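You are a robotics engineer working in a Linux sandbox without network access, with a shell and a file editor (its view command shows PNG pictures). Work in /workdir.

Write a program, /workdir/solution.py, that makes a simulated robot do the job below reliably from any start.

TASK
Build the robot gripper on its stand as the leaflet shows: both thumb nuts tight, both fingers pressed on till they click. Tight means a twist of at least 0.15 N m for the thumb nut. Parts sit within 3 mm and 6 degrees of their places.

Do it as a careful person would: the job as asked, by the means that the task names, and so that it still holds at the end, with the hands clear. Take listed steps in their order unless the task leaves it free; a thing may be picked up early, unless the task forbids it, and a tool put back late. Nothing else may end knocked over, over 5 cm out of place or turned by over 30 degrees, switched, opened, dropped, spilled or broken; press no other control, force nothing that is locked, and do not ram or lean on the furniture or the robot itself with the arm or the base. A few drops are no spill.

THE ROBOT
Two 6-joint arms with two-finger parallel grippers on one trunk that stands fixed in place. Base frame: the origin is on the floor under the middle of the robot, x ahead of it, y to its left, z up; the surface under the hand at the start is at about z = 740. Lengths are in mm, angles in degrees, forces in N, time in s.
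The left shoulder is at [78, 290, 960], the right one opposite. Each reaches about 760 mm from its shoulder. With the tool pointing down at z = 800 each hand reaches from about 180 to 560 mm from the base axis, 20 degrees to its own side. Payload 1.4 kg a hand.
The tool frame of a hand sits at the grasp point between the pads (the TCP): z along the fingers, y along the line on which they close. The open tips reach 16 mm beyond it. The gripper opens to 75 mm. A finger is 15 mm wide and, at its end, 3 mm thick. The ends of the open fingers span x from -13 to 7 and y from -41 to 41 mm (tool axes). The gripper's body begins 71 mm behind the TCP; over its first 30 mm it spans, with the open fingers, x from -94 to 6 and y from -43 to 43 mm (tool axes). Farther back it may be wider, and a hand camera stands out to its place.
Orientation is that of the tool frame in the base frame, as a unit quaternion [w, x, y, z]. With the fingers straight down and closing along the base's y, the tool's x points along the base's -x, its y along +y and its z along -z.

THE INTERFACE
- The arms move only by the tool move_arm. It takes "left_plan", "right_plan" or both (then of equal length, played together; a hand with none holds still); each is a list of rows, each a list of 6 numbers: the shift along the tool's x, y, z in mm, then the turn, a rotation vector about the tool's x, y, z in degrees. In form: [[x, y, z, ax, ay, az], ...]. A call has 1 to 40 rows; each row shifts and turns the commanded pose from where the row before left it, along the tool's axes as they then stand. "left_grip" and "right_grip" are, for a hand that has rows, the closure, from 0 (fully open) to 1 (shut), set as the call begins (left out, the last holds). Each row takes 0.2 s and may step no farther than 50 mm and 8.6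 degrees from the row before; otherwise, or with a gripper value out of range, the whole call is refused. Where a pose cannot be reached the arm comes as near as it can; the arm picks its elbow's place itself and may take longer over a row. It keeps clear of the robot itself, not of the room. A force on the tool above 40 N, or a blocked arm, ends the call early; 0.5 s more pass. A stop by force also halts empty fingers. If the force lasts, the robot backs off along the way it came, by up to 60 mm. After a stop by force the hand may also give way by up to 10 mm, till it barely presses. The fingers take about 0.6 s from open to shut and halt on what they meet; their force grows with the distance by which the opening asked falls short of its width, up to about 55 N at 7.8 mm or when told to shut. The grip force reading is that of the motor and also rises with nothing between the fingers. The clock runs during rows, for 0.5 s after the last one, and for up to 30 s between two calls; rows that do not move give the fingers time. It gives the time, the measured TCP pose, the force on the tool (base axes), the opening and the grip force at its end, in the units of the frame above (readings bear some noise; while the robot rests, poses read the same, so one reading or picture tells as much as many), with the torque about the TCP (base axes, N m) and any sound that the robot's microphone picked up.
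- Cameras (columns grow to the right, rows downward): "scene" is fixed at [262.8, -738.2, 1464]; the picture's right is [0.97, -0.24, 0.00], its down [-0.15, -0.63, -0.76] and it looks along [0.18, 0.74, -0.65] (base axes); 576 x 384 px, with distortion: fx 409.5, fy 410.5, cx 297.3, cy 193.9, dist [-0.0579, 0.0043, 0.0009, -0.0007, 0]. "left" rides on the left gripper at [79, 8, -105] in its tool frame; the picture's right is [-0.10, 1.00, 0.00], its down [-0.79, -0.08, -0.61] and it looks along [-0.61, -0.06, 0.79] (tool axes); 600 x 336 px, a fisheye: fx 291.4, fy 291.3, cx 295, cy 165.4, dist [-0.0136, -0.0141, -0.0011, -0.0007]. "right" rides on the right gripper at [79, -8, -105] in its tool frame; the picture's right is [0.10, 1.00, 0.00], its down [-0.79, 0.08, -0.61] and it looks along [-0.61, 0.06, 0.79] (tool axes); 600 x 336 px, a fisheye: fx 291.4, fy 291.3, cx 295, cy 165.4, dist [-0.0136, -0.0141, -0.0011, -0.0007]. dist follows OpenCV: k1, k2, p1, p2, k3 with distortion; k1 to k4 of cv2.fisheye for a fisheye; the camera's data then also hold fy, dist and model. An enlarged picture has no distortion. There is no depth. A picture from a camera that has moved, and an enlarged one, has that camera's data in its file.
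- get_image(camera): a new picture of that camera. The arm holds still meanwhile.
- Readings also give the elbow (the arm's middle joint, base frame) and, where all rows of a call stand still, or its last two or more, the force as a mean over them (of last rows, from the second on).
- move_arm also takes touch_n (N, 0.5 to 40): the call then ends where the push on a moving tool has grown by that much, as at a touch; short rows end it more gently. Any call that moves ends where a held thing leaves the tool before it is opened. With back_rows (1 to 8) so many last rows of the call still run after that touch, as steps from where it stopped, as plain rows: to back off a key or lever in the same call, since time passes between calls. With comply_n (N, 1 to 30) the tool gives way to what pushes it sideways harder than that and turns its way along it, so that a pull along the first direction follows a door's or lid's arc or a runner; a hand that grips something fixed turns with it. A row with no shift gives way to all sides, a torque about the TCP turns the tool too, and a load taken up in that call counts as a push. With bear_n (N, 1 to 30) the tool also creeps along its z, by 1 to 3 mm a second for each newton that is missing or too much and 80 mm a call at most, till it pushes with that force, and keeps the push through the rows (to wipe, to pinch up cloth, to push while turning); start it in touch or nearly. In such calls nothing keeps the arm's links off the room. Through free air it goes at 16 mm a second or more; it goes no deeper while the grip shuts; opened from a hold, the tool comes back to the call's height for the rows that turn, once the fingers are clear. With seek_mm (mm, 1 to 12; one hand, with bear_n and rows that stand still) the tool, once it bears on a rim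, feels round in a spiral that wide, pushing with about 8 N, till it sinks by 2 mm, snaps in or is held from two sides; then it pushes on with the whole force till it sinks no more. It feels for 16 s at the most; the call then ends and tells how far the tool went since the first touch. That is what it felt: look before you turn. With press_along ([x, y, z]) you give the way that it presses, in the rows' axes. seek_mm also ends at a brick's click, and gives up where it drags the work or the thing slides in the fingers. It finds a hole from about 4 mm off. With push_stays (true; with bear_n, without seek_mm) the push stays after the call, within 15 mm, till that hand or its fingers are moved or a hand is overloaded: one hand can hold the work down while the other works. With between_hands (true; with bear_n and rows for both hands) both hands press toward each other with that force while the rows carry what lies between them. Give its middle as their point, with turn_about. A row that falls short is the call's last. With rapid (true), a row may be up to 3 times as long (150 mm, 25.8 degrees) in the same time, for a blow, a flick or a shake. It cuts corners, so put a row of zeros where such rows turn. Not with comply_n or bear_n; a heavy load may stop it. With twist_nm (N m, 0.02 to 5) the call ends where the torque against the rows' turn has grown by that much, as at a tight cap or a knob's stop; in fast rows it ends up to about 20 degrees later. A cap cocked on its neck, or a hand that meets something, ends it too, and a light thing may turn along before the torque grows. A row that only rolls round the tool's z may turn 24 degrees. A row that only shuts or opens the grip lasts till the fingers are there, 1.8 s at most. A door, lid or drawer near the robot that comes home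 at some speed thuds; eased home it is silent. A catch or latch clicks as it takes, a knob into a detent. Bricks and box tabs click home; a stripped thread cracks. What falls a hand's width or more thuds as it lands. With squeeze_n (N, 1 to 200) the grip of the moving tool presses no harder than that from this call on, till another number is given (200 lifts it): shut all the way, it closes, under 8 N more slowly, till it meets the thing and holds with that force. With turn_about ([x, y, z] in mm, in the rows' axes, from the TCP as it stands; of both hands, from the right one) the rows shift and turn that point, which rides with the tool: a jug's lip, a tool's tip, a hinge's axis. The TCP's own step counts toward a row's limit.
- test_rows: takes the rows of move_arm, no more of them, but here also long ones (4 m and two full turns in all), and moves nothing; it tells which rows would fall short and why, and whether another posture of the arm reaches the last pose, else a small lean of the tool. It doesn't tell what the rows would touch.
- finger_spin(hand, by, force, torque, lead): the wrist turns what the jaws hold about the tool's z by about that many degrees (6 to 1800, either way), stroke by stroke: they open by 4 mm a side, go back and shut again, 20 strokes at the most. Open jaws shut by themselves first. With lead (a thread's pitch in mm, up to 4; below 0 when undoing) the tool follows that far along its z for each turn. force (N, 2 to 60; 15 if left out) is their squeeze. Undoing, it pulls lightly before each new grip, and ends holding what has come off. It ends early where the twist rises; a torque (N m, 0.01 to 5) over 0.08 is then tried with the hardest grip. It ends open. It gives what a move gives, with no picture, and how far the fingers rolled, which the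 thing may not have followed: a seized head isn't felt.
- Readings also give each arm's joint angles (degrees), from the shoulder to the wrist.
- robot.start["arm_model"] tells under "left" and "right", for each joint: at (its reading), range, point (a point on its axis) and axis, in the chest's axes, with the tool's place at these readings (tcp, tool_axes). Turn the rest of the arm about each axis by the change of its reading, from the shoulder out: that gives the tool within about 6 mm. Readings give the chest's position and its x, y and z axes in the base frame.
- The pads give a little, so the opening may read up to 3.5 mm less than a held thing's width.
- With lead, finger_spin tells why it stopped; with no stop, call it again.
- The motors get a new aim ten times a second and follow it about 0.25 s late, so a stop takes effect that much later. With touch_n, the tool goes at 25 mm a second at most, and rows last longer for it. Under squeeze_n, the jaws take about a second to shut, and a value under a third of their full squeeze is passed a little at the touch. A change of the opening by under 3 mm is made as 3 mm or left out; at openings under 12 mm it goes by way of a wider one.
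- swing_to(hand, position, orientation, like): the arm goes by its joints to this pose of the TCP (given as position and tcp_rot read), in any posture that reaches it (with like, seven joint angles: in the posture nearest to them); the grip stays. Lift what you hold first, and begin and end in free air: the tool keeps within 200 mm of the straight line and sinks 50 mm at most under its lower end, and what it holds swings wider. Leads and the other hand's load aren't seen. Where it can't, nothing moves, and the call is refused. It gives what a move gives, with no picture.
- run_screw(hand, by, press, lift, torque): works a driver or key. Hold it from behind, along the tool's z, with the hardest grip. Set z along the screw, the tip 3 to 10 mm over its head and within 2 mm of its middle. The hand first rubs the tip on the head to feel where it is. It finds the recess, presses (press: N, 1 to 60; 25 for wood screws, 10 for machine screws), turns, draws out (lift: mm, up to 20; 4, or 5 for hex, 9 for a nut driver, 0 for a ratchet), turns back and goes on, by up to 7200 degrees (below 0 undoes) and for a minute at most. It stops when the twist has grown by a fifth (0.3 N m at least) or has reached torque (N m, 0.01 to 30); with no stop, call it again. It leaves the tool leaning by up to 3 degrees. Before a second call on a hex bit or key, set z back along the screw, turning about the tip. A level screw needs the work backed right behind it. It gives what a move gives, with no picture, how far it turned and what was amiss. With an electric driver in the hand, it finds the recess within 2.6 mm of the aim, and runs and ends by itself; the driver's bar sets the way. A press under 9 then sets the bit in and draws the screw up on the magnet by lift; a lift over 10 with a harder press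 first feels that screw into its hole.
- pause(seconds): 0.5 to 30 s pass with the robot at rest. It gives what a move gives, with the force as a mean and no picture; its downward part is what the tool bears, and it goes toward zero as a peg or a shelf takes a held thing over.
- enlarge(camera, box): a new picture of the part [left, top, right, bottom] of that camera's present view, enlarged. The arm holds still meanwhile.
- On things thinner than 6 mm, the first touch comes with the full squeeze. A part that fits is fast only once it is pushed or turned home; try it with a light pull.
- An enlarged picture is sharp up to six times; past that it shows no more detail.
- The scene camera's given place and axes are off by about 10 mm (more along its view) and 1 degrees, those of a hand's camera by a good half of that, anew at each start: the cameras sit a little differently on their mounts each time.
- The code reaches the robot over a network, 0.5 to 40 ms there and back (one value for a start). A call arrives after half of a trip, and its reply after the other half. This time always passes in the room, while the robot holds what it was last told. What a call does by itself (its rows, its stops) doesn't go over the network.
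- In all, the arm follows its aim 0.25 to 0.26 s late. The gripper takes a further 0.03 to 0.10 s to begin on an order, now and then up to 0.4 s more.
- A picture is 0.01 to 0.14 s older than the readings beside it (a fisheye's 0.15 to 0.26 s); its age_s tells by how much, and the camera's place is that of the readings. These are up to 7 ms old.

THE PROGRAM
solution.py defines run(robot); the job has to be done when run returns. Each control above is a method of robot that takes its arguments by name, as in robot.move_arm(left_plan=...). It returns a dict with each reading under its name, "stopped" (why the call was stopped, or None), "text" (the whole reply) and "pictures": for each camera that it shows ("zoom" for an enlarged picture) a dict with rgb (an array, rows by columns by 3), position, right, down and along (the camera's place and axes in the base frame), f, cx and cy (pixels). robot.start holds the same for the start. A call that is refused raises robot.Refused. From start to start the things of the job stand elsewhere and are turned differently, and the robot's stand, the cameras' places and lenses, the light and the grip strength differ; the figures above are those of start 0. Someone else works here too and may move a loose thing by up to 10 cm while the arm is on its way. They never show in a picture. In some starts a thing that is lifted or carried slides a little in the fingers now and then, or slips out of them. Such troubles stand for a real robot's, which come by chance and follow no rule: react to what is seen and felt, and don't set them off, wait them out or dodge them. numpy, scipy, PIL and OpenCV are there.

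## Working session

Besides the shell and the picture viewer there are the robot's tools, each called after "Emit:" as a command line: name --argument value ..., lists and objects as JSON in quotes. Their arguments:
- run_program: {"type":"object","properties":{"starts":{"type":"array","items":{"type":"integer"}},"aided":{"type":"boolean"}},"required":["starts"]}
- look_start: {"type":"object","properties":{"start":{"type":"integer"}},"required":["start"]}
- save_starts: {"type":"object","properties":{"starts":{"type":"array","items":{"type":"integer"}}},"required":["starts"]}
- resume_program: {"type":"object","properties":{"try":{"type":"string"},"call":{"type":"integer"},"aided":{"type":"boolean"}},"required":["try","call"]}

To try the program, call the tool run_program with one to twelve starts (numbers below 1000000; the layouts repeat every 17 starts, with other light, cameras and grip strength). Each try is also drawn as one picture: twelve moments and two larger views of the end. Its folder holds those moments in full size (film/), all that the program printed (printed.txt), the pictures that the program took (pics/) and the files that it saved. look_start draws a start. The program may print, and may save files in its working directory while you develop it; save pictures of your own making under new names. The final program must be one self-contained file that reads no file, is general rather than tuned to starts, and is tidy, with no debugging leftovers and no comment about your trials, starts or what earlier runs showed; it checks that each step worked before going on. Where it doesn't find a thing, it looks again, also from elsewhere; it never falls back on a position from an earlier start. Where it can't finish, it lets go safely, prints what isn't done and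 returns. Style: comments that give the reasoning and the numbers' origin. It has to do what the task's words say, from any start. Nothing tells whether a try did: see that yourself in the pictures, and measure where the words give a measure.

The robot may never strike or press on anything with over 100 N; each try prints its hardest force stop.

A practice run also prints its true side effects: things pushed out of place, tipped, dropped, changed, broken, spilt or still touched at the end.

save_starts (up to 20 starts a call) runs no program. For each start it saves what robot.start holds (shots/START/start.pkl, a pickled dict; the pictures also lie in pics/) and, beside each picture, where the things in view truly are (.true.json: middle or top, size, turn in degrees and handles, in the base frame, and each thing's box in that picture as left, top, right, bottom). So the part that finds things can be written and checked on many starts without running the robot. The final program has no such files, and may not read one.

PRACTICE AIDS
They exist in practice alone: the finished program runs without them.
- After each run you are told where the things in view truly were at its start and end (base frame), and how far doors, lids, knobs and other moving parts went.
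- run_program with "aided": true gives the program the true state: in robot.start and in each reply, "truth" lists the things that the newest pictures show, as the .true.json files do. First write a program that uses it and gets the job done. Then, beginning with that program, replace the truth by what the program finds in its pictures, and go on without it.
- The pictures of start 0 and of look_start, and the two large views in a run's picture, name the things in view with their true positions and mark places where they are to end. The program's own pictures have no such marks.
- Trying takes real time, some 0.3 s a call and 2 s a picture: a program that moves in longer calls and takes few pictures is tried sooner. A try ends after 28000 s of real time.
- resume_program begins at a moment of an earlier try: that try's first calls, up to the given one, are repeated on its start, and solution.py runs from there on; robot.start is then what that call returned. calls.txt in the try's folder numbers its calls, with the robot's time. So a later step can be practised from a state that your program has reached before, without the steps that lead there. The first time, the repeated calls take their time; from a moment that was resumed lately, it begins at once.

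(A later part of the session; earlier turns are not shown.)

```bash
cd /workdir; sed -n 420,482p src/j_work.py; cat src/k_screw.py src/l_main.py
```

```text
            if arm.lost_aim:
                arm.find_aim()
            self.lift(arm, step.rim + GATE + 2 - height)
        self.lift(arm, 8)
        return False

    def fit_part(self, arm, step, part, opening):
        """Put the part in hand into its seat, let go, and see whether it sits."""
        thing = arm.held[0]
        over = lambda height: shift(0, 0, height) @ part @ inv(arm.held[1])
        watch = lambda anew=False: self.post_watcher(arm, [over(step.rim + GATE), over(step.clear + 6)], thing,
                                                     shift(0, 0, step.rim + GATE) @ part, anew)
        watcher = watch()
        self.travel(arm, arm.chain.joints(over(step.clear + 6)), rest=0)
        cameras = [arm] + (watcher if watcher and self.sees(watcher[0], part[:3, 3]) else watch())
        arm.find_aim()
        self.weigh_up(arm)
        self.observe([arm], thing, step, 1.5)
        arm.snapped, drop = False, step.drop(inv(arm.held[1]), arm.span)
        if not self.insert(arm, cameras, step, drop, 2):
            cameras = [arm] + watch(anew=True)
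            if not self.insert(arm, cameras, step, drop, 3):
                raise Halt("the %s won't go in" % thing.kind.name)
        if drop == 0:
            self.press(arm, cameras, step)
        if step.click:
            if not arm.snapped and not self.holds_fast(arm, cameras, step):
                raise Halt("the finger hasn't clicked")
            self.slide_back(arm, cameras, step)
        arm.relax()
        arm.wait(2, opening)
        seat, miss = self.offset(thing, step)
        arm.held, thing.pose = None, shift(*miss[:2], 0) @ seat
        self.retreat(arm)
        self.check_seat(cameras, thing, step, miss[2])

    def holds_fast(self, arm, cameras, step):
        """Try a light pull on the part in hand."""
        arm.push(apply(step.seat(self), step.socket), 4 * Z)
        arm.relax(2)
        self.observe(cameras, arm.held[0], step)
        return self.offset(arm.held[0], step)[1][2] < 0.8

    def check_seat(self, cameras, thing, step, height, least=0.12):
        """See whether a part that was let go at a height has got to its seat. If it hasn't by a second
        look from elsewhere either, it counts as loose again."""
        start = thing.pose
        # The task allows 3 mm and 6 degrees; two cameras measure to about 0.5 mm and 1 degree.
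        for second, limit in enumerate((2.2, 2.5)):
            if second:
                thing.pose = start
                cameras = self.watch_with_both(thing)
            self.observe(cameras, thing, step, 1.5)
            thing.pose, score = self.best_guess(thing, [shift(0, 0, up) @ thing.pose for up in np.arange(0, max(height, 0) + 1.5, 3)])
            seat, miss = self.offset(thing, step)
            LOG('SEATED', thing.kind.name, miss, score)  # dev
            if score >= least and norm(miss[:3]) < limit + (len(cameras) < 2) and norm(miss[3:]) < 5.5:
                thing.built, self.placed[step] = True, thing
                thing.pose = shift(*miss[:2], 0) @ seat @ pose(rot_z(miss[5]))
                return
        if score < least:
            self.lose(thing, "the %s is not to be seen in its seat")
        raise Halt("the %s doesn't sit right" % thing.kind.name)
from j_work import *


# ----------------------------------------------------------------------------------------------
# Running a thumb nut down. Most studs lie beyond the reach of an upright hand, so the hand leans
# and swings round the stud, stroke by stroke.
# ----------------------------------------------------------------------------------------------

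NUT_OPENING = 35.0  # leaves 6 mm on each side of the head for the swing back
SWING_STEP = 6.0  # degrees
PITCH = 1.0  # mm a turn
TWIST = 0.3  # N m: the task asks for 0.15, and the joints' friction blurs the reading by about 0.1


class Screwer(Fitter):
    def best_swing(self, thing, seat):
        """The arm, and the tool's poses in the nut's frame, of the longest clockwise swing that is free."""
        tried, best = [], (0.0, None, None)
        for arm, slant in product(self.arms, range(-45, 46, 5)):
            R = rot_y(180 + slant)
            holds = poses(spin(2, -np.arange(0, 720, SWING_STEP)), (0, 0, 0)) @ pose(R, 14 * Z - R @ PINCH)
            margins = [arm.margin(arm.chain.joints(shift(0, 0, up) @ seat @ holds)) for up in (-6, 0, 25)]
            tried.append((arm, holds, np.min(margins, 0) > 5, 1 - abs(slant) / 150))
        for arm, holds, usable, worth in sorted(tried, key=lambda t: -t[3] * len(longest_run(t[2]))):
            run = longest_run(usable)
            if len(run) * worth <= best[0]:
                break
            tools = shift(0, 0, -6) @ seat @ holds[run]
            run = run[longest_run([self.hand_gap(T, NUT_OPENING, [thing]) > 2.5
                                   and self.link_gap(arm, arm.chain.joints(T)) > 8 for T in tools])]
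            best = max(best, (len(run) * worth, arm, holds[run]), key=lambda b: b[0])
        if best[0] < 8:
            raise Stuck("no hand can turn the thumb nut")
        LOG('swing', best[1].side, SWING_STEP * (len(best[2]) - 1), 180 - lean(best[2][0]))  # dev
        return best[1:]

    def stroke(self, arm, tools, hard):
        """Grip at the first of some tool poses, swing through them, and let go. The end of a hard stroke
        is slow, as the robot feels a twist only then; tells whether that twist came to TWIST."""
        path, tight = arm.chain.joints(tools), False
        quick = path[-8 if hard else -1::-3][::-1]
        arm.follow(np.vstack([np.tile(path[0], (4, 1)), quick]), 0, free=False, rapid=True, squeeze_n=200 if hard else 22)
        if hard and arm.relax():
            arm.follow(path[-7:], rest=0, free=False, twist_nm=TWIST)
            tight = "torque" in (arm.reply["stopped"] or "")
        LOG('  stroke', hard, tight, arm.width, arm.moment[2], arm.read[5])  # dev
        arm.relax(opening=NUT_OPENING)
        if arm.lost_aim:
            arm.find_aim()
        return tight

    def tighten(self, step):
        """Run a nut down with a light grip, watching its height. Then turn it with the hardest grip until
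        the robot has twice felt the twist. The jaws slip at about 0.5 N m, which does the thread no harm."""
        thing, seat = self.placed[step], step.seat(self)
        thing.pose = seat @ shift(0, 0, self.offset(thing, step)[1][2])
        arm, holds = self.best_swing(thing, seat)
        cameras = [arm] + self.post_watcher(arm, seat @ holds[::3], thing, thing.pose)
        self.travel(arm, arm.chain.joints(shift(0, 0, 25) @ seat @ holds[0]), NUT_OPENING, rest=0)
        descent = PITCH * SWING_STEP * (len(holds) - 1) / 360
        felt, expected = 0, np.inf
        for _ in range(9):
            arm.find_aim()
            self.observe(cameras, thing, step, 0.4)
            height = self.offset(thing, step)[1][2] + step.thread
            LOG(' nut at', height, expected)  # dev
            hard = height < 1.0 or height > expected + 0.6 or felt > 0
            for _ in range(int(max(2.2 if hard else min(height - 0.2, 2.2), 1.01 * descent) / descent)):
                thing.pose = seat @ shift(0, 0, max(height, 0) - step.thread)
                self.swing_back(arm, thing.pose @ holds)
                felt = felt + 1 if self.stroke(arm, thing.pose @ holds, hard) else 0
                expected = height = height - descent * (felt == 0)
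                if felt >= 2 and height < 2:
                    thing.pose = seat @ shift(0, 0, -step.thread)
                    return self.retreat(arm)
        self.retreat(arm)
        raise Stuck("a thumb nut won't get tight")

    def swing_back(self, arm, tools):
        """Bring the open hand to the first of the poses of a swing, by way of those in between."""
        now = norm((tools[:, :3, :3] - arm.tool()[:3, :3]).reshape(-1, 9)).argmin()
        if now > 3:
            arm.follow(arm.chain.joints(tools[:now - 2:3][::-1]), free=False, rapid=True)
        else:
            arm.glide(tools[0], 9)


def longest_run(flags):
    """The indices of the longest stretch of true flags."""
    edges = np.flatnonzero(np.diff(np.r_[0, flags, 0])).reshape(-1, 2)
    return np.arange(*max(edges, key=lambda e: e[1] - e[0], default=(0, 0)))
from k_screw import *


# ----------------------------------------------------------------------------------------------
# The whole job: the steps in their order, and what to do when one of them goes wrong.
# ----------------------------------------------------------------------------------------------

class Builder(Screwer):
    def __init__(self, robot):
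        super().__init__(robot)
        self.done = []

    def search(self, kind, step=None):
        """Look for a part: in its seat if it went missing there, then round its last place, then everywhere."""
        places, near = self.tiles(35), self.last_seen
        self.last_seen = None
        if near is not None:
            if step and norm((near - step.seat(self)[:3, 3])[:2]) < 40 + kind.model.radius and self.fell_in(step):
                return
            spot = np.r_[near[:2], self.table]
            ring = [spot + rot_z(a) @ [130, 0, 0] for a in (0, 180, 90, 270)]
            places = [spot] + [p for p in ring if self.walls[1].depth(p + [0, 0, 5]) > 0 and p[0] > 180] + sorted(places, key=lambda p: norm(p - spot))
        if not self.survey(places, None, [kind]) and not self.survey(self.tiles(-25), None, [kind]):
            raise Stuck("the %s is nowhere to be seen" % kind.name)

    def fell_in(self, step):
        """Whether a part that went missing over its seat is to be seen in it or on its rim."""
        thing = Thing(step.kind, step.seat(self))
        cameras = self.watch_with_both(thing)
        self.things.append(thing)
        try:
            self.check_seat(cameras, thing, step, step.rim, 0.3)
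        except Halt:
            pass
        self.last_seen = None
        return thing in self.things

    def recover(self):
        """Get both hands free, and know their places again."""
        for arm in self.arms:
            if arm.lost_aim:
                arm.find_aim()
            if arm.held:
                self.check_hold(arm)
            elif arm.opening < 1:
                arm.relax(opening=arm.width + 14)
            if self.gap(arm, arm.joints(), alone=True) < 10:
                self.lift(arm, 25) if arm.held else self.retreat(arm)
            arm.forget_fix()

    def leg(self, thing, step):
        """Take the next leg of a part's way; tells whether it has arrived. A grip that fails is shunned."""
        h, site = self.plan(thing, step)
        part, _, opening = site.choice(h)
        arm, carried = site.arm, site.arm.held is not None
        try:
            if not carried:
                self.fetch(thing, h, site)
            elif site.step:
                self.fit_part(arm, step, part, opening)
            else:
                self.set_down(arm, part, opening)
        except Halt:
            self.shunned.append((arm, site.holds.tools[h], bool(site.step)))
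            self.fresh_grip = False
            raise
        for hand in self.arms:
            hand.forget_fix()
        return carried and site.step is step

    def pick(self, kind, step):
        """The part in hand, or else the loose one of a kind that is nearest to the seat."""
        held = [arm.held[0] for arm in self.arms if arm.held]
        return (held + sorted(self.loose(kind), key=lambda t: norm(t.middle() - step.seat(self)[:3, 3])))[0]

    def bring(self, kind, step=None, thing=None):
        """Bring a part of a kind to its seat, or a given one to a free spot, whatever happens on the way."""
        self.shunned, trouble = [], None
        for _ in range(24):
            try:
                if trouble:
                    trouble = self.recover()
                if self.last_seen is not None or sum(t.kind is kind and not t.built for t in self.things) == 0:
                    self.search(kind, step)
                if step in self.placed or (not step and thing not in self.things):
                    return
                thing = self.pick(kind, step) if step else thing
                if self.leg(thing, step):
                    return
            except Stuck:
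                if not (step and thing and self.make_room(thing)):
                    raise
            except (Halt, self.robot.Refused) as halt:
                LOG('HALT', halt)  # dev
                trouble = halt
        raise Stuck(str(trouble or "the %s never got to its place" % kind.name))

    def make_room(self, thing):
        """Move the nearest loose neighbour of a part that no grip can get at."""
        near = [t for t in self.standing([thing]) if t.kind and not t.built and t.kind not in (BOARD, MAST, COVER)
                and norm(t.middle() - thing.middle()) < 130 + t.model.radius]
        if near and thing in self.standing():
            neighbour = min(near, key=lambda t: norm(t.middle() - thing.middle()) - t.model.radius)
            self.bring(neighbour.kind, thing=neighbour)
            return True
        return False

    def fasten(self, step):
        for attempt in range(4):
            try:
                return self.tighten(step)
            except (Halt, self.robot.Refused) as halt:
                LOG('HALT', halt)  # dev
                if attempt == 3:
                    raise
                self.recover()

    def set_aside(self):
        """Take loose parts away from the stand while they can still be reached."""
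        for thing in self.walled_in():
            try:
                self.bring(thing.kind, thing=thing)
            except Stuck:
                self.let_go()

    def build(self):
        for arm in self.arms:
            arm.find_aim()
        self.find_all()
        self.set_aside()
        for step in STEPS:
            self.bring(step.kind, step)
            if step.thread:
                self.fasten(step)
            self.done.append(step)
        self.final_check()

    def centre_rack(self, step, pad_step):
        """The later steps may have slid a rack along its channel; if so, bring it back by its finger."""
        finger, pad = self.placed[step], self.placed[pad_step]
        for attempt in range(4):
            try:
                self.recover()
                self.observe(self.watch_with_both(finger), pad, pad_step, 0.7, 25)
                LOG('FINAL', self.slide(step, finger), self.offset(pad, pad_step)[1], self.offset(finger, step)[1])  # dev
                _, h, site = self.easiest_grip(finger)
                if norm(self.slide(step, finger)) < 1.6 or attempt == 3 or not site:
                    break
                arm, (_, tool, opening) = site.arm, site.choice(h)
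                arm.forget_fix()
                watcher = self.post_watcher(arm, [tool, tool @ shift(0, 0, -STANDOFF)], finger, finger.pose)
                self.grip(finger, h, site)
                try:
                    self.observe([arm] + watcher, finger, step)
                    self.slide_back(arm, [arm] + watcher, step)
                finally:
                    arm.held = None
                    arm.relax(2, opening)
                pad.pose = pad_step.seat(self)
                self.retreat(arm)
            except (Halt, self.robot.Refused) as halt:
                LOG('HALT', halt)  # dev
        if norm(self.slide(step, finger)) > 3:
            self.done.remove(step.on)

    def final_check(self):
        for step, pad_step in zip(FINGER_STEPS, PAD_STEPS):
            self.centre_rack(step, pad_step)

    def let_go(self):
        """Put a part that is still in hand on the table."""
        for arm in self.arms:
            for _ in range(3):
                try:
                    self.recover()
                    if arm.held:
                        self.leg(arm.held[0], None)
                except (Halt, self.robot.Refused):
                    continue

    def withdraw(self):
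        """Leave everything standing, with both hands empty and far from it."""
        self.let_go()
        for arm in self.arms + self.arms[:1]:
            self.park(arm)


def run(robot):
    builder = Builder(robot)
    try:
        builder.build()
    except (Halt, robot.Refused) as halt:
        print("Stopped:", halt)
    finally:
        builder.withdraw()
        left = [step.kind.name for step in STEPS if step not in builder.done]
        print("Not done: " + ", ".join(left) if left else "The gripper is built.")
```

```bash
cd /workdir; cat src/i_grasp.py
```

```text
from h_find import *


# ----------------------------------------------------------------------------------------------
# Choosing grips: which arm takes a part how, and whether it has to set it down on the way.
# ----------------------------------------------------------------------------------------------

STANDOFF = 55.0  # the hand stops this far short of a part, to look at it
REGRASP = 7.0  # what setting a part down and taking it anew costs, on the scale of the grips' costs
# Turns of a hand out of true that the closing jaws make good: one jaw raised, more lean, another heading.
SKEWS = np.array(list(product((0, -8, 8, -16, 16), (0, -3.3, 3.3), (0, -10, 10, -20, 20, -28, 28))), float)
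LOOSE = RACK, FINGER, PAD, MAST, CAMERA  # these have play in their seats, and give way to a light touch
CAPS = PAD, CAMERA  # these slip over the tip of a tall part, which a push would rock


class Stuck(Halt):
    """There is no way on from here that the planner knows."""


class Holds:
    """Ways to hold a part: for each the tool's pose in the part's frame, the width and a cost."""

    def __init__(self, found, taken=False):
        self.found = found
        self.tools, self.widths, self.costs = (np.array(v, float) for v in zip(*found))
        self.corners = np.array([hand_corners(w + 10) for w in self.widths])
        self.taken = np.arange(len(found)) >= len(found) - taken  # the last one may be the grip that a hand has now


def own_depth(model, T, width):
    """How far a hand at T, in a part's frame, keeps off that part; its body has to keep 4 mm more."""
    inside = apply(inv(T), model.skin())
    return min(hand_depth(inside, width).min(), BODY_BULK.depth(inside).min() - 4)


@lru_cache(maxsize=None)
def holds_of(kind):
    found = []
    for axis, width, point, cost in kind.grips:
        for y in (axis, -axis):
            for angle in range(0, 360, 10):
                z = turn(angle * y) @ np.roll(axis, 1)
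                R = np.c_[np.cross(y, z), y, z]
                T = pose(R, point - R @ PINCH)
                found.append((T, width, cost))
                # Where the part lies too low for that, the jaws take less of it and keep 2.5 mm off the table.
                for rest in kind.rests:
                    rise = 2.5 - apply(rest @ T, hand_corners(width))[:, 2].min()
                    if 0.7 < rise < 7.5 and abs(rest[2, :3] @ y) < 0.1 and rest[2, :3] @ z < -0.5:
                        found.append((shift(*rise * rest[2, :3]) @ T, width, cost + 0.2 * rise))
    # The jaws have to close on the right place even if the hand comes 2 mm too far.
    return Holds([(T, width, cost) for T, width, cost in found if own_depth(kind.model, T @ shift(0, 0, 2), width) > -0.6])


def skewed(tools, skews):
    """Rows of tool poses, each row turned about the jaws' tips by one of the skews."""
    tips = tools @ np.r_[PINCH, 1]
    facing = spin(2, np.degrees(np.arctan2(-tools[..., 0, 1], tools[..., 1, 1])))
    roll, pitch, yaw = (spin(k, skews[:, k, None]) for k in range(3))
    R = facing @ yaw @ roll @ pitch @ np.swapaxes(facing, -1, -2) @ tools[..., :3, :3]
    return poses(R, tips[..., :3] - R @ PINCH)


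class Site:
    """A pose at which an arm is to take or leave a part, with a cost for each hold. The costs come
    from the reach alone at first; check() adds what the surroundings allow."""

    def __init__(self, room, arm, thing, holds, W, extra=0.0, step=None, skews=SKEWS[:1]):
        self.room, self.arm, self.thing, self.holds, self.step = room, arm, thing, holds, step
        self.parts, self.checked = np.tile(W @ thing.kind.turns, (len(skews), 1, 1)), {}
        skews = np.repeat(skews, len(thing.kind.turns), 0)
        self.skewed = np.hypot(skews[:, 0], skews[:, 2])
        self.tools = self.parts[:, None] @ holds.tools
        if skews.any():
            self.tools = skewed(self.tools, skews)
        floor = (holds.corners @ self.tools[..., 2, :3, None])[..., 0].min(-1) + self.tools[..., 2, 3] - room.table
        rise = np.clip(2.2 - floor, 0, 3.0 * skews.any())
        self.tools[..., 2, 3] += rise
        floor += rise
        usable = (self.tools[..., 2, 2] < -0.15) & (floor > np.where(holds.taken, -10, 1.8))
        tools = self.tools[usable]
        raised, backed = shift(0, 0, step.clear + 8 if step else 30) @ tools, tools @ shift(0, 0, -STANDOFF)
        margin = np.min([arm.margin(arm.chain.joints(T)) for T in ([tools, raised] if step else [tools, raised, backed])], 0)
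        margin += 2.5 * np.broadcast_to(holds.taken, usable.shape)[usable]
        leaning = np.degrees(np.arccos(np.clip(-tools[:, 2, 2], -1, 1)))
        # The camera sees best from 20 to 60 degrees above a part; from straight above the jaws hide its foot.
        view = np.degrees(np.arcsin(unit(tools[:, :3, :3] @ (arm.mount()[:3, 3] - PINCH))[:, 2]))
        cost = (leaning / 45) ** 2 + (np.maximum(16 - margin, 0) / 7) ** 2 + np.maximum(4 - floor[usable], 0) / 2
        cost += np.maximum(np.abs(view - 40) - 22, 0) / (7 if step else 25) + np.maximum(5 - view, 0) / 4
        cost += (np.maximum(view - 60, 0) / 8) ** 2 if step and thing.kind in CAPS else 0
        self.table = np.full(usable.shape, np.inf)
        self.table[usable] = np.where(margin > 4, cost, np.inf)
        self.table += (self.skewed[:, None] / 8) ** 1.5 + rise + extra
        self.costs = self.table.min(0)

    def check(self, h):
        """Settle the cost of a hold, and the best of the part's equal turns for it."""
        room, width, best = self.room, self.holds.widths[h], (np.inf, None, None)
        least = 0.3 if self.holds.taken[h] else 2.0
        for s in np.argsort(self.table[:, h]):
            if self.table[s, h] >= best[0]:
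                break
            T = self.tools[s, h]
            if self.step:
                way = [shift(0, 0, up) @ T for up in np.arange(self.step.drop(self.holds.tools[h], width), self.step.clear + 8, 15)]
            else:
                way = [T, T @ shift(0, 0, -0.4 * STANDOFF), T @ shift(0, 0, -STANDOFF), shift(0, 0, 15) @ T]
            shut = min([room.hand_gap(W, width, [self.thing], floor=False) for W in way[:None if self.step else 1]], default=0.0)
            for spare, dearer in ((12, 0), (7, 0.7)) if self.step else ((22, 0), (11, 1.0)):
                opening, gap = min(width + spare + self.skewed[s] / 2, OPEN), shut
                if self.skewed[s]:
                    gap = min(gap, own_depth(self.thing.model, inv(self.parts[s]) @ T, opening))
                for W in way:
                    if gap >= least:
                        gap = min(gap, room.hand_gap(W, opening, [self.thing], floor=False))
                cost = self.table[s, h] + dearer + (max(7 - gap, 0) / 3) ** 2
                if gap >= least and cost < best[0] and room.link_gap(self.arm, self.arm.chain.joints(T)) > 8:
                    best = min(best, (cost + self.blind(s, T), s, opening), key=lambda b: b[0])
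        self.costs[h], self.checked[h] = best[0], best[1:]

    def blind(self, s, T):
        """The cost of what other things hide of the part from the hand's camera."""
        skin, up = self.thing.model.skin(), shift(0, 0, self.step.rim + 3 if self.step else 0)
        marks = apply(up @ self.parts[s], skin[::len(skin) // 24])
        eyes = [(up @ T @ shift(0, 0, -back) @ self.arm.mount())[:3, 3] for back in ((0,) if self.step else (0, STANDOFF))]
        return 12 * np.mean([self.room.hidden(eye, marks, [self.thing]).mean() ** 2 for eye in eyes])

    def choice(self, h):
        """The part's pose, the tool's pose and the opening for a checked hold."""
        s, opening = self.checked[h]
        return self.parts[s], self.tools[s, h], opening


class Planner(Finder):
    def __init__(self, robot):
        super().__init__(robot)
        self.placed = {}  # the part that each finished step has put in
        self.shunned = []  # grips that have failed in this step: (arm, tool's pose in the part, whether at the seat)
        self.fresh_grip = False  # whether the grip that a hand has now is yet to fail

    def free_spots(self, thing):
        """The roomiest place in each of five strips of the table, from right to left."""
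        spots = []
        for middle in (-280, -130, 0, 130, 280):
            grid = np.array([(x, middle + y, self.table + 8) for x in range(240, 481, 20) for y in range(-60, 61, 20)])
            room = np.min([bulk_of(t.model).depth(apply(inv(t.pose), grid)) - (50 if t is self.stand else 0)
                           for t in self.standing([thing])] + [wall.depth(grid) - 40 for wall in self.walls], 0)
            score = np.minimum(room, thing.model.radius + 60) - 0.1 * norm(grid[:, :2] - [340, middle])
            if room[score.argmax()] > 0.3 * thing.model.radius + 15:
                spots.append(grid[score.argmax()] - [0, 0, 8])
        return spots

    def stopovers(self, thing):
        """Poses in which a part could be set down, with what each costs beyond a plain regrasp."""
        kind, found = thing.kind, []
        for spot in self.free_spots(thing):
            for k, rest in enumerate(kind.rests):
                upright = abs(rest[2, 2]) > 0.99
                for angle in range(0, (kind.period or 1) if upright else 360, 30):
                    W = pose(rot_z(angle)) @ rest
                    W = shift(*spot) @ shift(*-apply(W, kind.model.middle)[:2]) @ W
                    if self.part_gap(kind.model, W, [thing], floor=False) > 15:
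                        cost = (k > (kind is FINGER)) + 2.0 * (kind is BOARD) + max(300 - spot[0], 0) / 40
                        found.append((W, cost))
        return found

    def plan(self, thing, step=None):
        """The next leg of the cheapest way to bring a part to its seat, or with no step to a free spot:
        (hold, site), where it is to be taken or, if it is in hand, left. Holds like the shunned ones cost more."""
        holds, holder = holds_of(thing.kind), self.holder(thing)
        if holder:
            holds = Holds(holds.found + [(inv(holder.held[1]), holder.span, 0.0)], taken=True)
        own = np.array([np.where(holds.taken, np.inf, holds.costs)] * 2)

        def site(arm, W, at=None, **more):
            failed = [(thing.kind.turns @ T)[:, None, :3, :3] for one, T, seated in self.shunned if one is arm and seated == bool(at)]
            alike = sum(np.linalg.norm(holds.tools[:, :3, :3] - R, axis=(2, 3)).min(0) < 0.4 for R in failed)
            extra = (REGRASP + 2 if at else 2.5) * alike * ~(holds.taken & self.fresh_grip)
            return Site(self, arm, thing, holds, W, extra, at, **more)

        starts = None if holder else [site(arm, thing.pose) for arm in self.arms]
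        cost, sites = np.inf, [[], []]
        if step:
            sites = [[site(arm, step.seat(self), step)] for arm in self.arms]
            cost, path = self.cheapest(holder, starts, sites, np.zeros(1), own)
        if cost > REGRASP + 4:
            stops = self.stopovers(thing)
            sites = [known + [Site(self, arm, thing, holds, *s) for s in stops] for arm, known in zip(self.arms, sites)]
            final = np.r_[0, np.full(len(stops), np.inf)] if step else np.zeros(len(stops))
            cost, path = self.cheapest(holder, starts, sites, final, own)
            if cost > 2 * REGRASP + 12 and not holder and (thing.kind.period or lean(thing.pose) > 20):
                starts = [site(arm, thing.pose, skews=SKEWS) for arm in self.arms]
                cost, path = self.cheapest(holder, starts, sites, final, own)
        if cost == np.inf:
            raise Stuck("no grip brings the %s to its place" % thing.kind.name)
        LOG('plan', thing, cost, [(s.arm.side[0], 'seat' if s.step else s.choice(h)[0][:2, 3].round(), int(holds.widths[h]), round(180 - lean(s.choice(h)[1])), s.costs[h]) + (('skew', s.skewed[s.checked[h][0]]) if s.skewed[s.checked[h][0]] else ()) for h, s in path])  # dev
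        S.path = path  # dev
        return path[0]

    def cheapest(self, holder, starts, sites, final, own):
        """Shortest path over sites and holds. sites lists the same poses for each arm, and final is 0
        for those where the path may end. The sites on the best path are checked until it stands."""
        between = np.array([[site.costs for site in row] for row in sites]).reshape(2, len(final), own.shape[1])
        for _ in range(3000 if len(final) else 0):
            # With n regrasps left: the cost to come for a part left at each site, and for one in hand.
            onward, ahead = [final], [(between + final[:, None]).min(1)]
            for _ in range(3 if final.max() > 0 else 0):
                onward.append(np.minimum(final, (between + (own + ahead[-1])[:, None]).min((0, 2)) + REGRASP))
                ahead.append((between + onward[-1][:, None]).min(1))
            if holder:
                total = np.full(own.shape, np.inf)
                total[self.arms.index(holder), -1] = ahead[-1][self.arms.index(holder), -1]
            else:
                total = np.array([site.costs for site in starts]) + own + ahead[-1]
            if total.min() == np.inf:
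                break
            a, h = np.unravel_index(total.argmin(), total.shape)
            path = [] if holder else [(a, None, h)]
            for n in reversed(range(len(onward))):
                m = (between[a, :, h] + onward[n]).argmin()
                path.append((a, m, h))
                if final[m] == 0:
                    break
                a, h = np.unravel_index((between[:, m] + own + ahead[n - 1]).argmin(), own.shape)
                path.append((a, m, h))
            legs = [(h, starts[a] if m is None else sites[a][m]) for a, m, h in path]
            if all(h in site.checked for h, site in legs):
                return total.min(), legs
            for (a, m, h), (_, site) in zip(path, legs):
                if h not in site.checked:
                    site.check(h)
                    if m is not None:
                        between[a, m, h] = site.costs[h]
        return np.inf, None

    def easiest_grip(self, thing):
        """The best grip on a part where it lies: (cost, hold, site)."""
        best = np.inf, None, None
        for arm in self.arms:
            site = Site(self, arm, thing, holds_of(thing.kind), thing.pose)
            for h in np.argsort(site.costs + site.holds.costs):
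                if site.costs[h] + site.holds.costs[h] >= best[0]:
                    break
                site.check(h)
                best = min(best, (site.costs[h] + site.holds.costs[h], h, site), key=lambda b: b[0])
        return best

    def walled_in(self):
        """Loose parts by the stand that the growing gripper would shut off before their turn."""
        found, things, placed = [], self.things, self.placed
        self.things, self.placed = [t for t in things if t.built or not t.kind], dict(placed)
        for step in (s for s in STEPS if s not in placed):
            near = [t for t in things if t.kind is step.kind and not t.built and norm(t.middle() - self.stand.middle()) < 170]
            found += [t for t in near if t not in found and self.easiest_grip(t)[0] > 6]
            self.placed[step] = Thing(step.kind, step.seat(self))
            self.things.append(self.placed[step])
        self.things, self.placed = things, placed
        return found


# ----------------------------------------------------------------------------------------------
# The leaflet's steps.
# ----------------------------------------------------------------------------------------------

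class Step:
    """Put a part at a place in the stand's frame, or in the frame of the part from an earlier step.

    rim: the height over the seat at which the part meets its guide; play: how far off it may be there.
    clear: the height from which it is lowered straight. flush: it is as wide as what it sits on."""

    def __init__(self, kind, place, rim, play, clear=0.0, flush=False, on=None, thread=0.0):
        self.kind, self.place, self.rim, self.play, self.flush, self.on = kind, place, rim, play, flush, on
        self.clear, self.thread, self.click = max(clear, rim + 10), thread, kind is FINGER
        self.socket = np.array([0, -10.15 * self.click, 0])  # where the part is best pushed

    def seat(self, room):
        return (room.placed[self.on].pose if self.on else room.stand.pose) @ self.place

    def nominal(self, room):
        """The seat, if all that lies under it were exactly in its place."""
        return (self.on.nominal(room) if self.on else room.stand.pose) @ self.place

    def drop(self, hold, width):
        """The part is let go 2 mm under this height, to slide home by itself: a cap, and a flush part
        in jaws that reach below it. 0 for a part that is pushed home."""
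        if self.flush:
            return max(0.0, 2.0 - apply(hold, hand_corners(width))[:, 2].min())
        return 4.0 if self.kind in CAPS else 0.0


HALF = pose(rot_z(180))
MOTOR_STEP = Step(MOTOR, shift(0, 0, 37.6), 10, 0.5, clear=25)
DECK_STEP = Step(DECK, shift(0, 0, 79.9), 35.4, 1.2, flush=True)
RACK_STEPS = [Step(RACK, T @ shift(-16, -17.5, 85.9), 10.6, 0.6, clear=32) for T in (np.eye(4), HALF)]
FINGER_STEPS = [Step(FINGER, shift(-5.5, 9.55, 21.5), 12.5, 1.0, on=step) for step in RACK_STEPS]
PAD_STEPS = [Step(PAD, shift(0, 8.46, 43.6), 22.4, 1.4, on=step) for step in FINGER_STEPS]
MAST_STEP = Step(MAST, shift(0, -58, 30.2), 14, 0.7)
STEPS = [MOTOR_STEP,
         Step(CAPACITOR, shift(32, 0, 37.6), 7.8, 0.5, clear=45),
         Step(BOARD, shift(-32, 0, 37.6), 10.7, 0.5, clear=45),
         Step(SHELL, shift(0, 0, 33.9), 3.7, 1.3, clear=92),
         DECK_STEP,
         Step(PINION, shift(0, 0, 48.3), 9.7, 1.0, on=MOTOR_STEP),
         *RACK_STEPS,
         Step(COVER, shift(0, 0, 96.5), 23.4, 1.0, flush=True),
         *[Step(NUT, shift(x, 0, 108.3), 7, 1.0, thread=6.0) for x in STUDS],
         *FINGER_STEPS,
         *PAD_STEPS,
         MAST_STEP,
         Step(CAMERA, shift(0, 0, 51), 9, 1.4, on=MAST_STEP)]
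```

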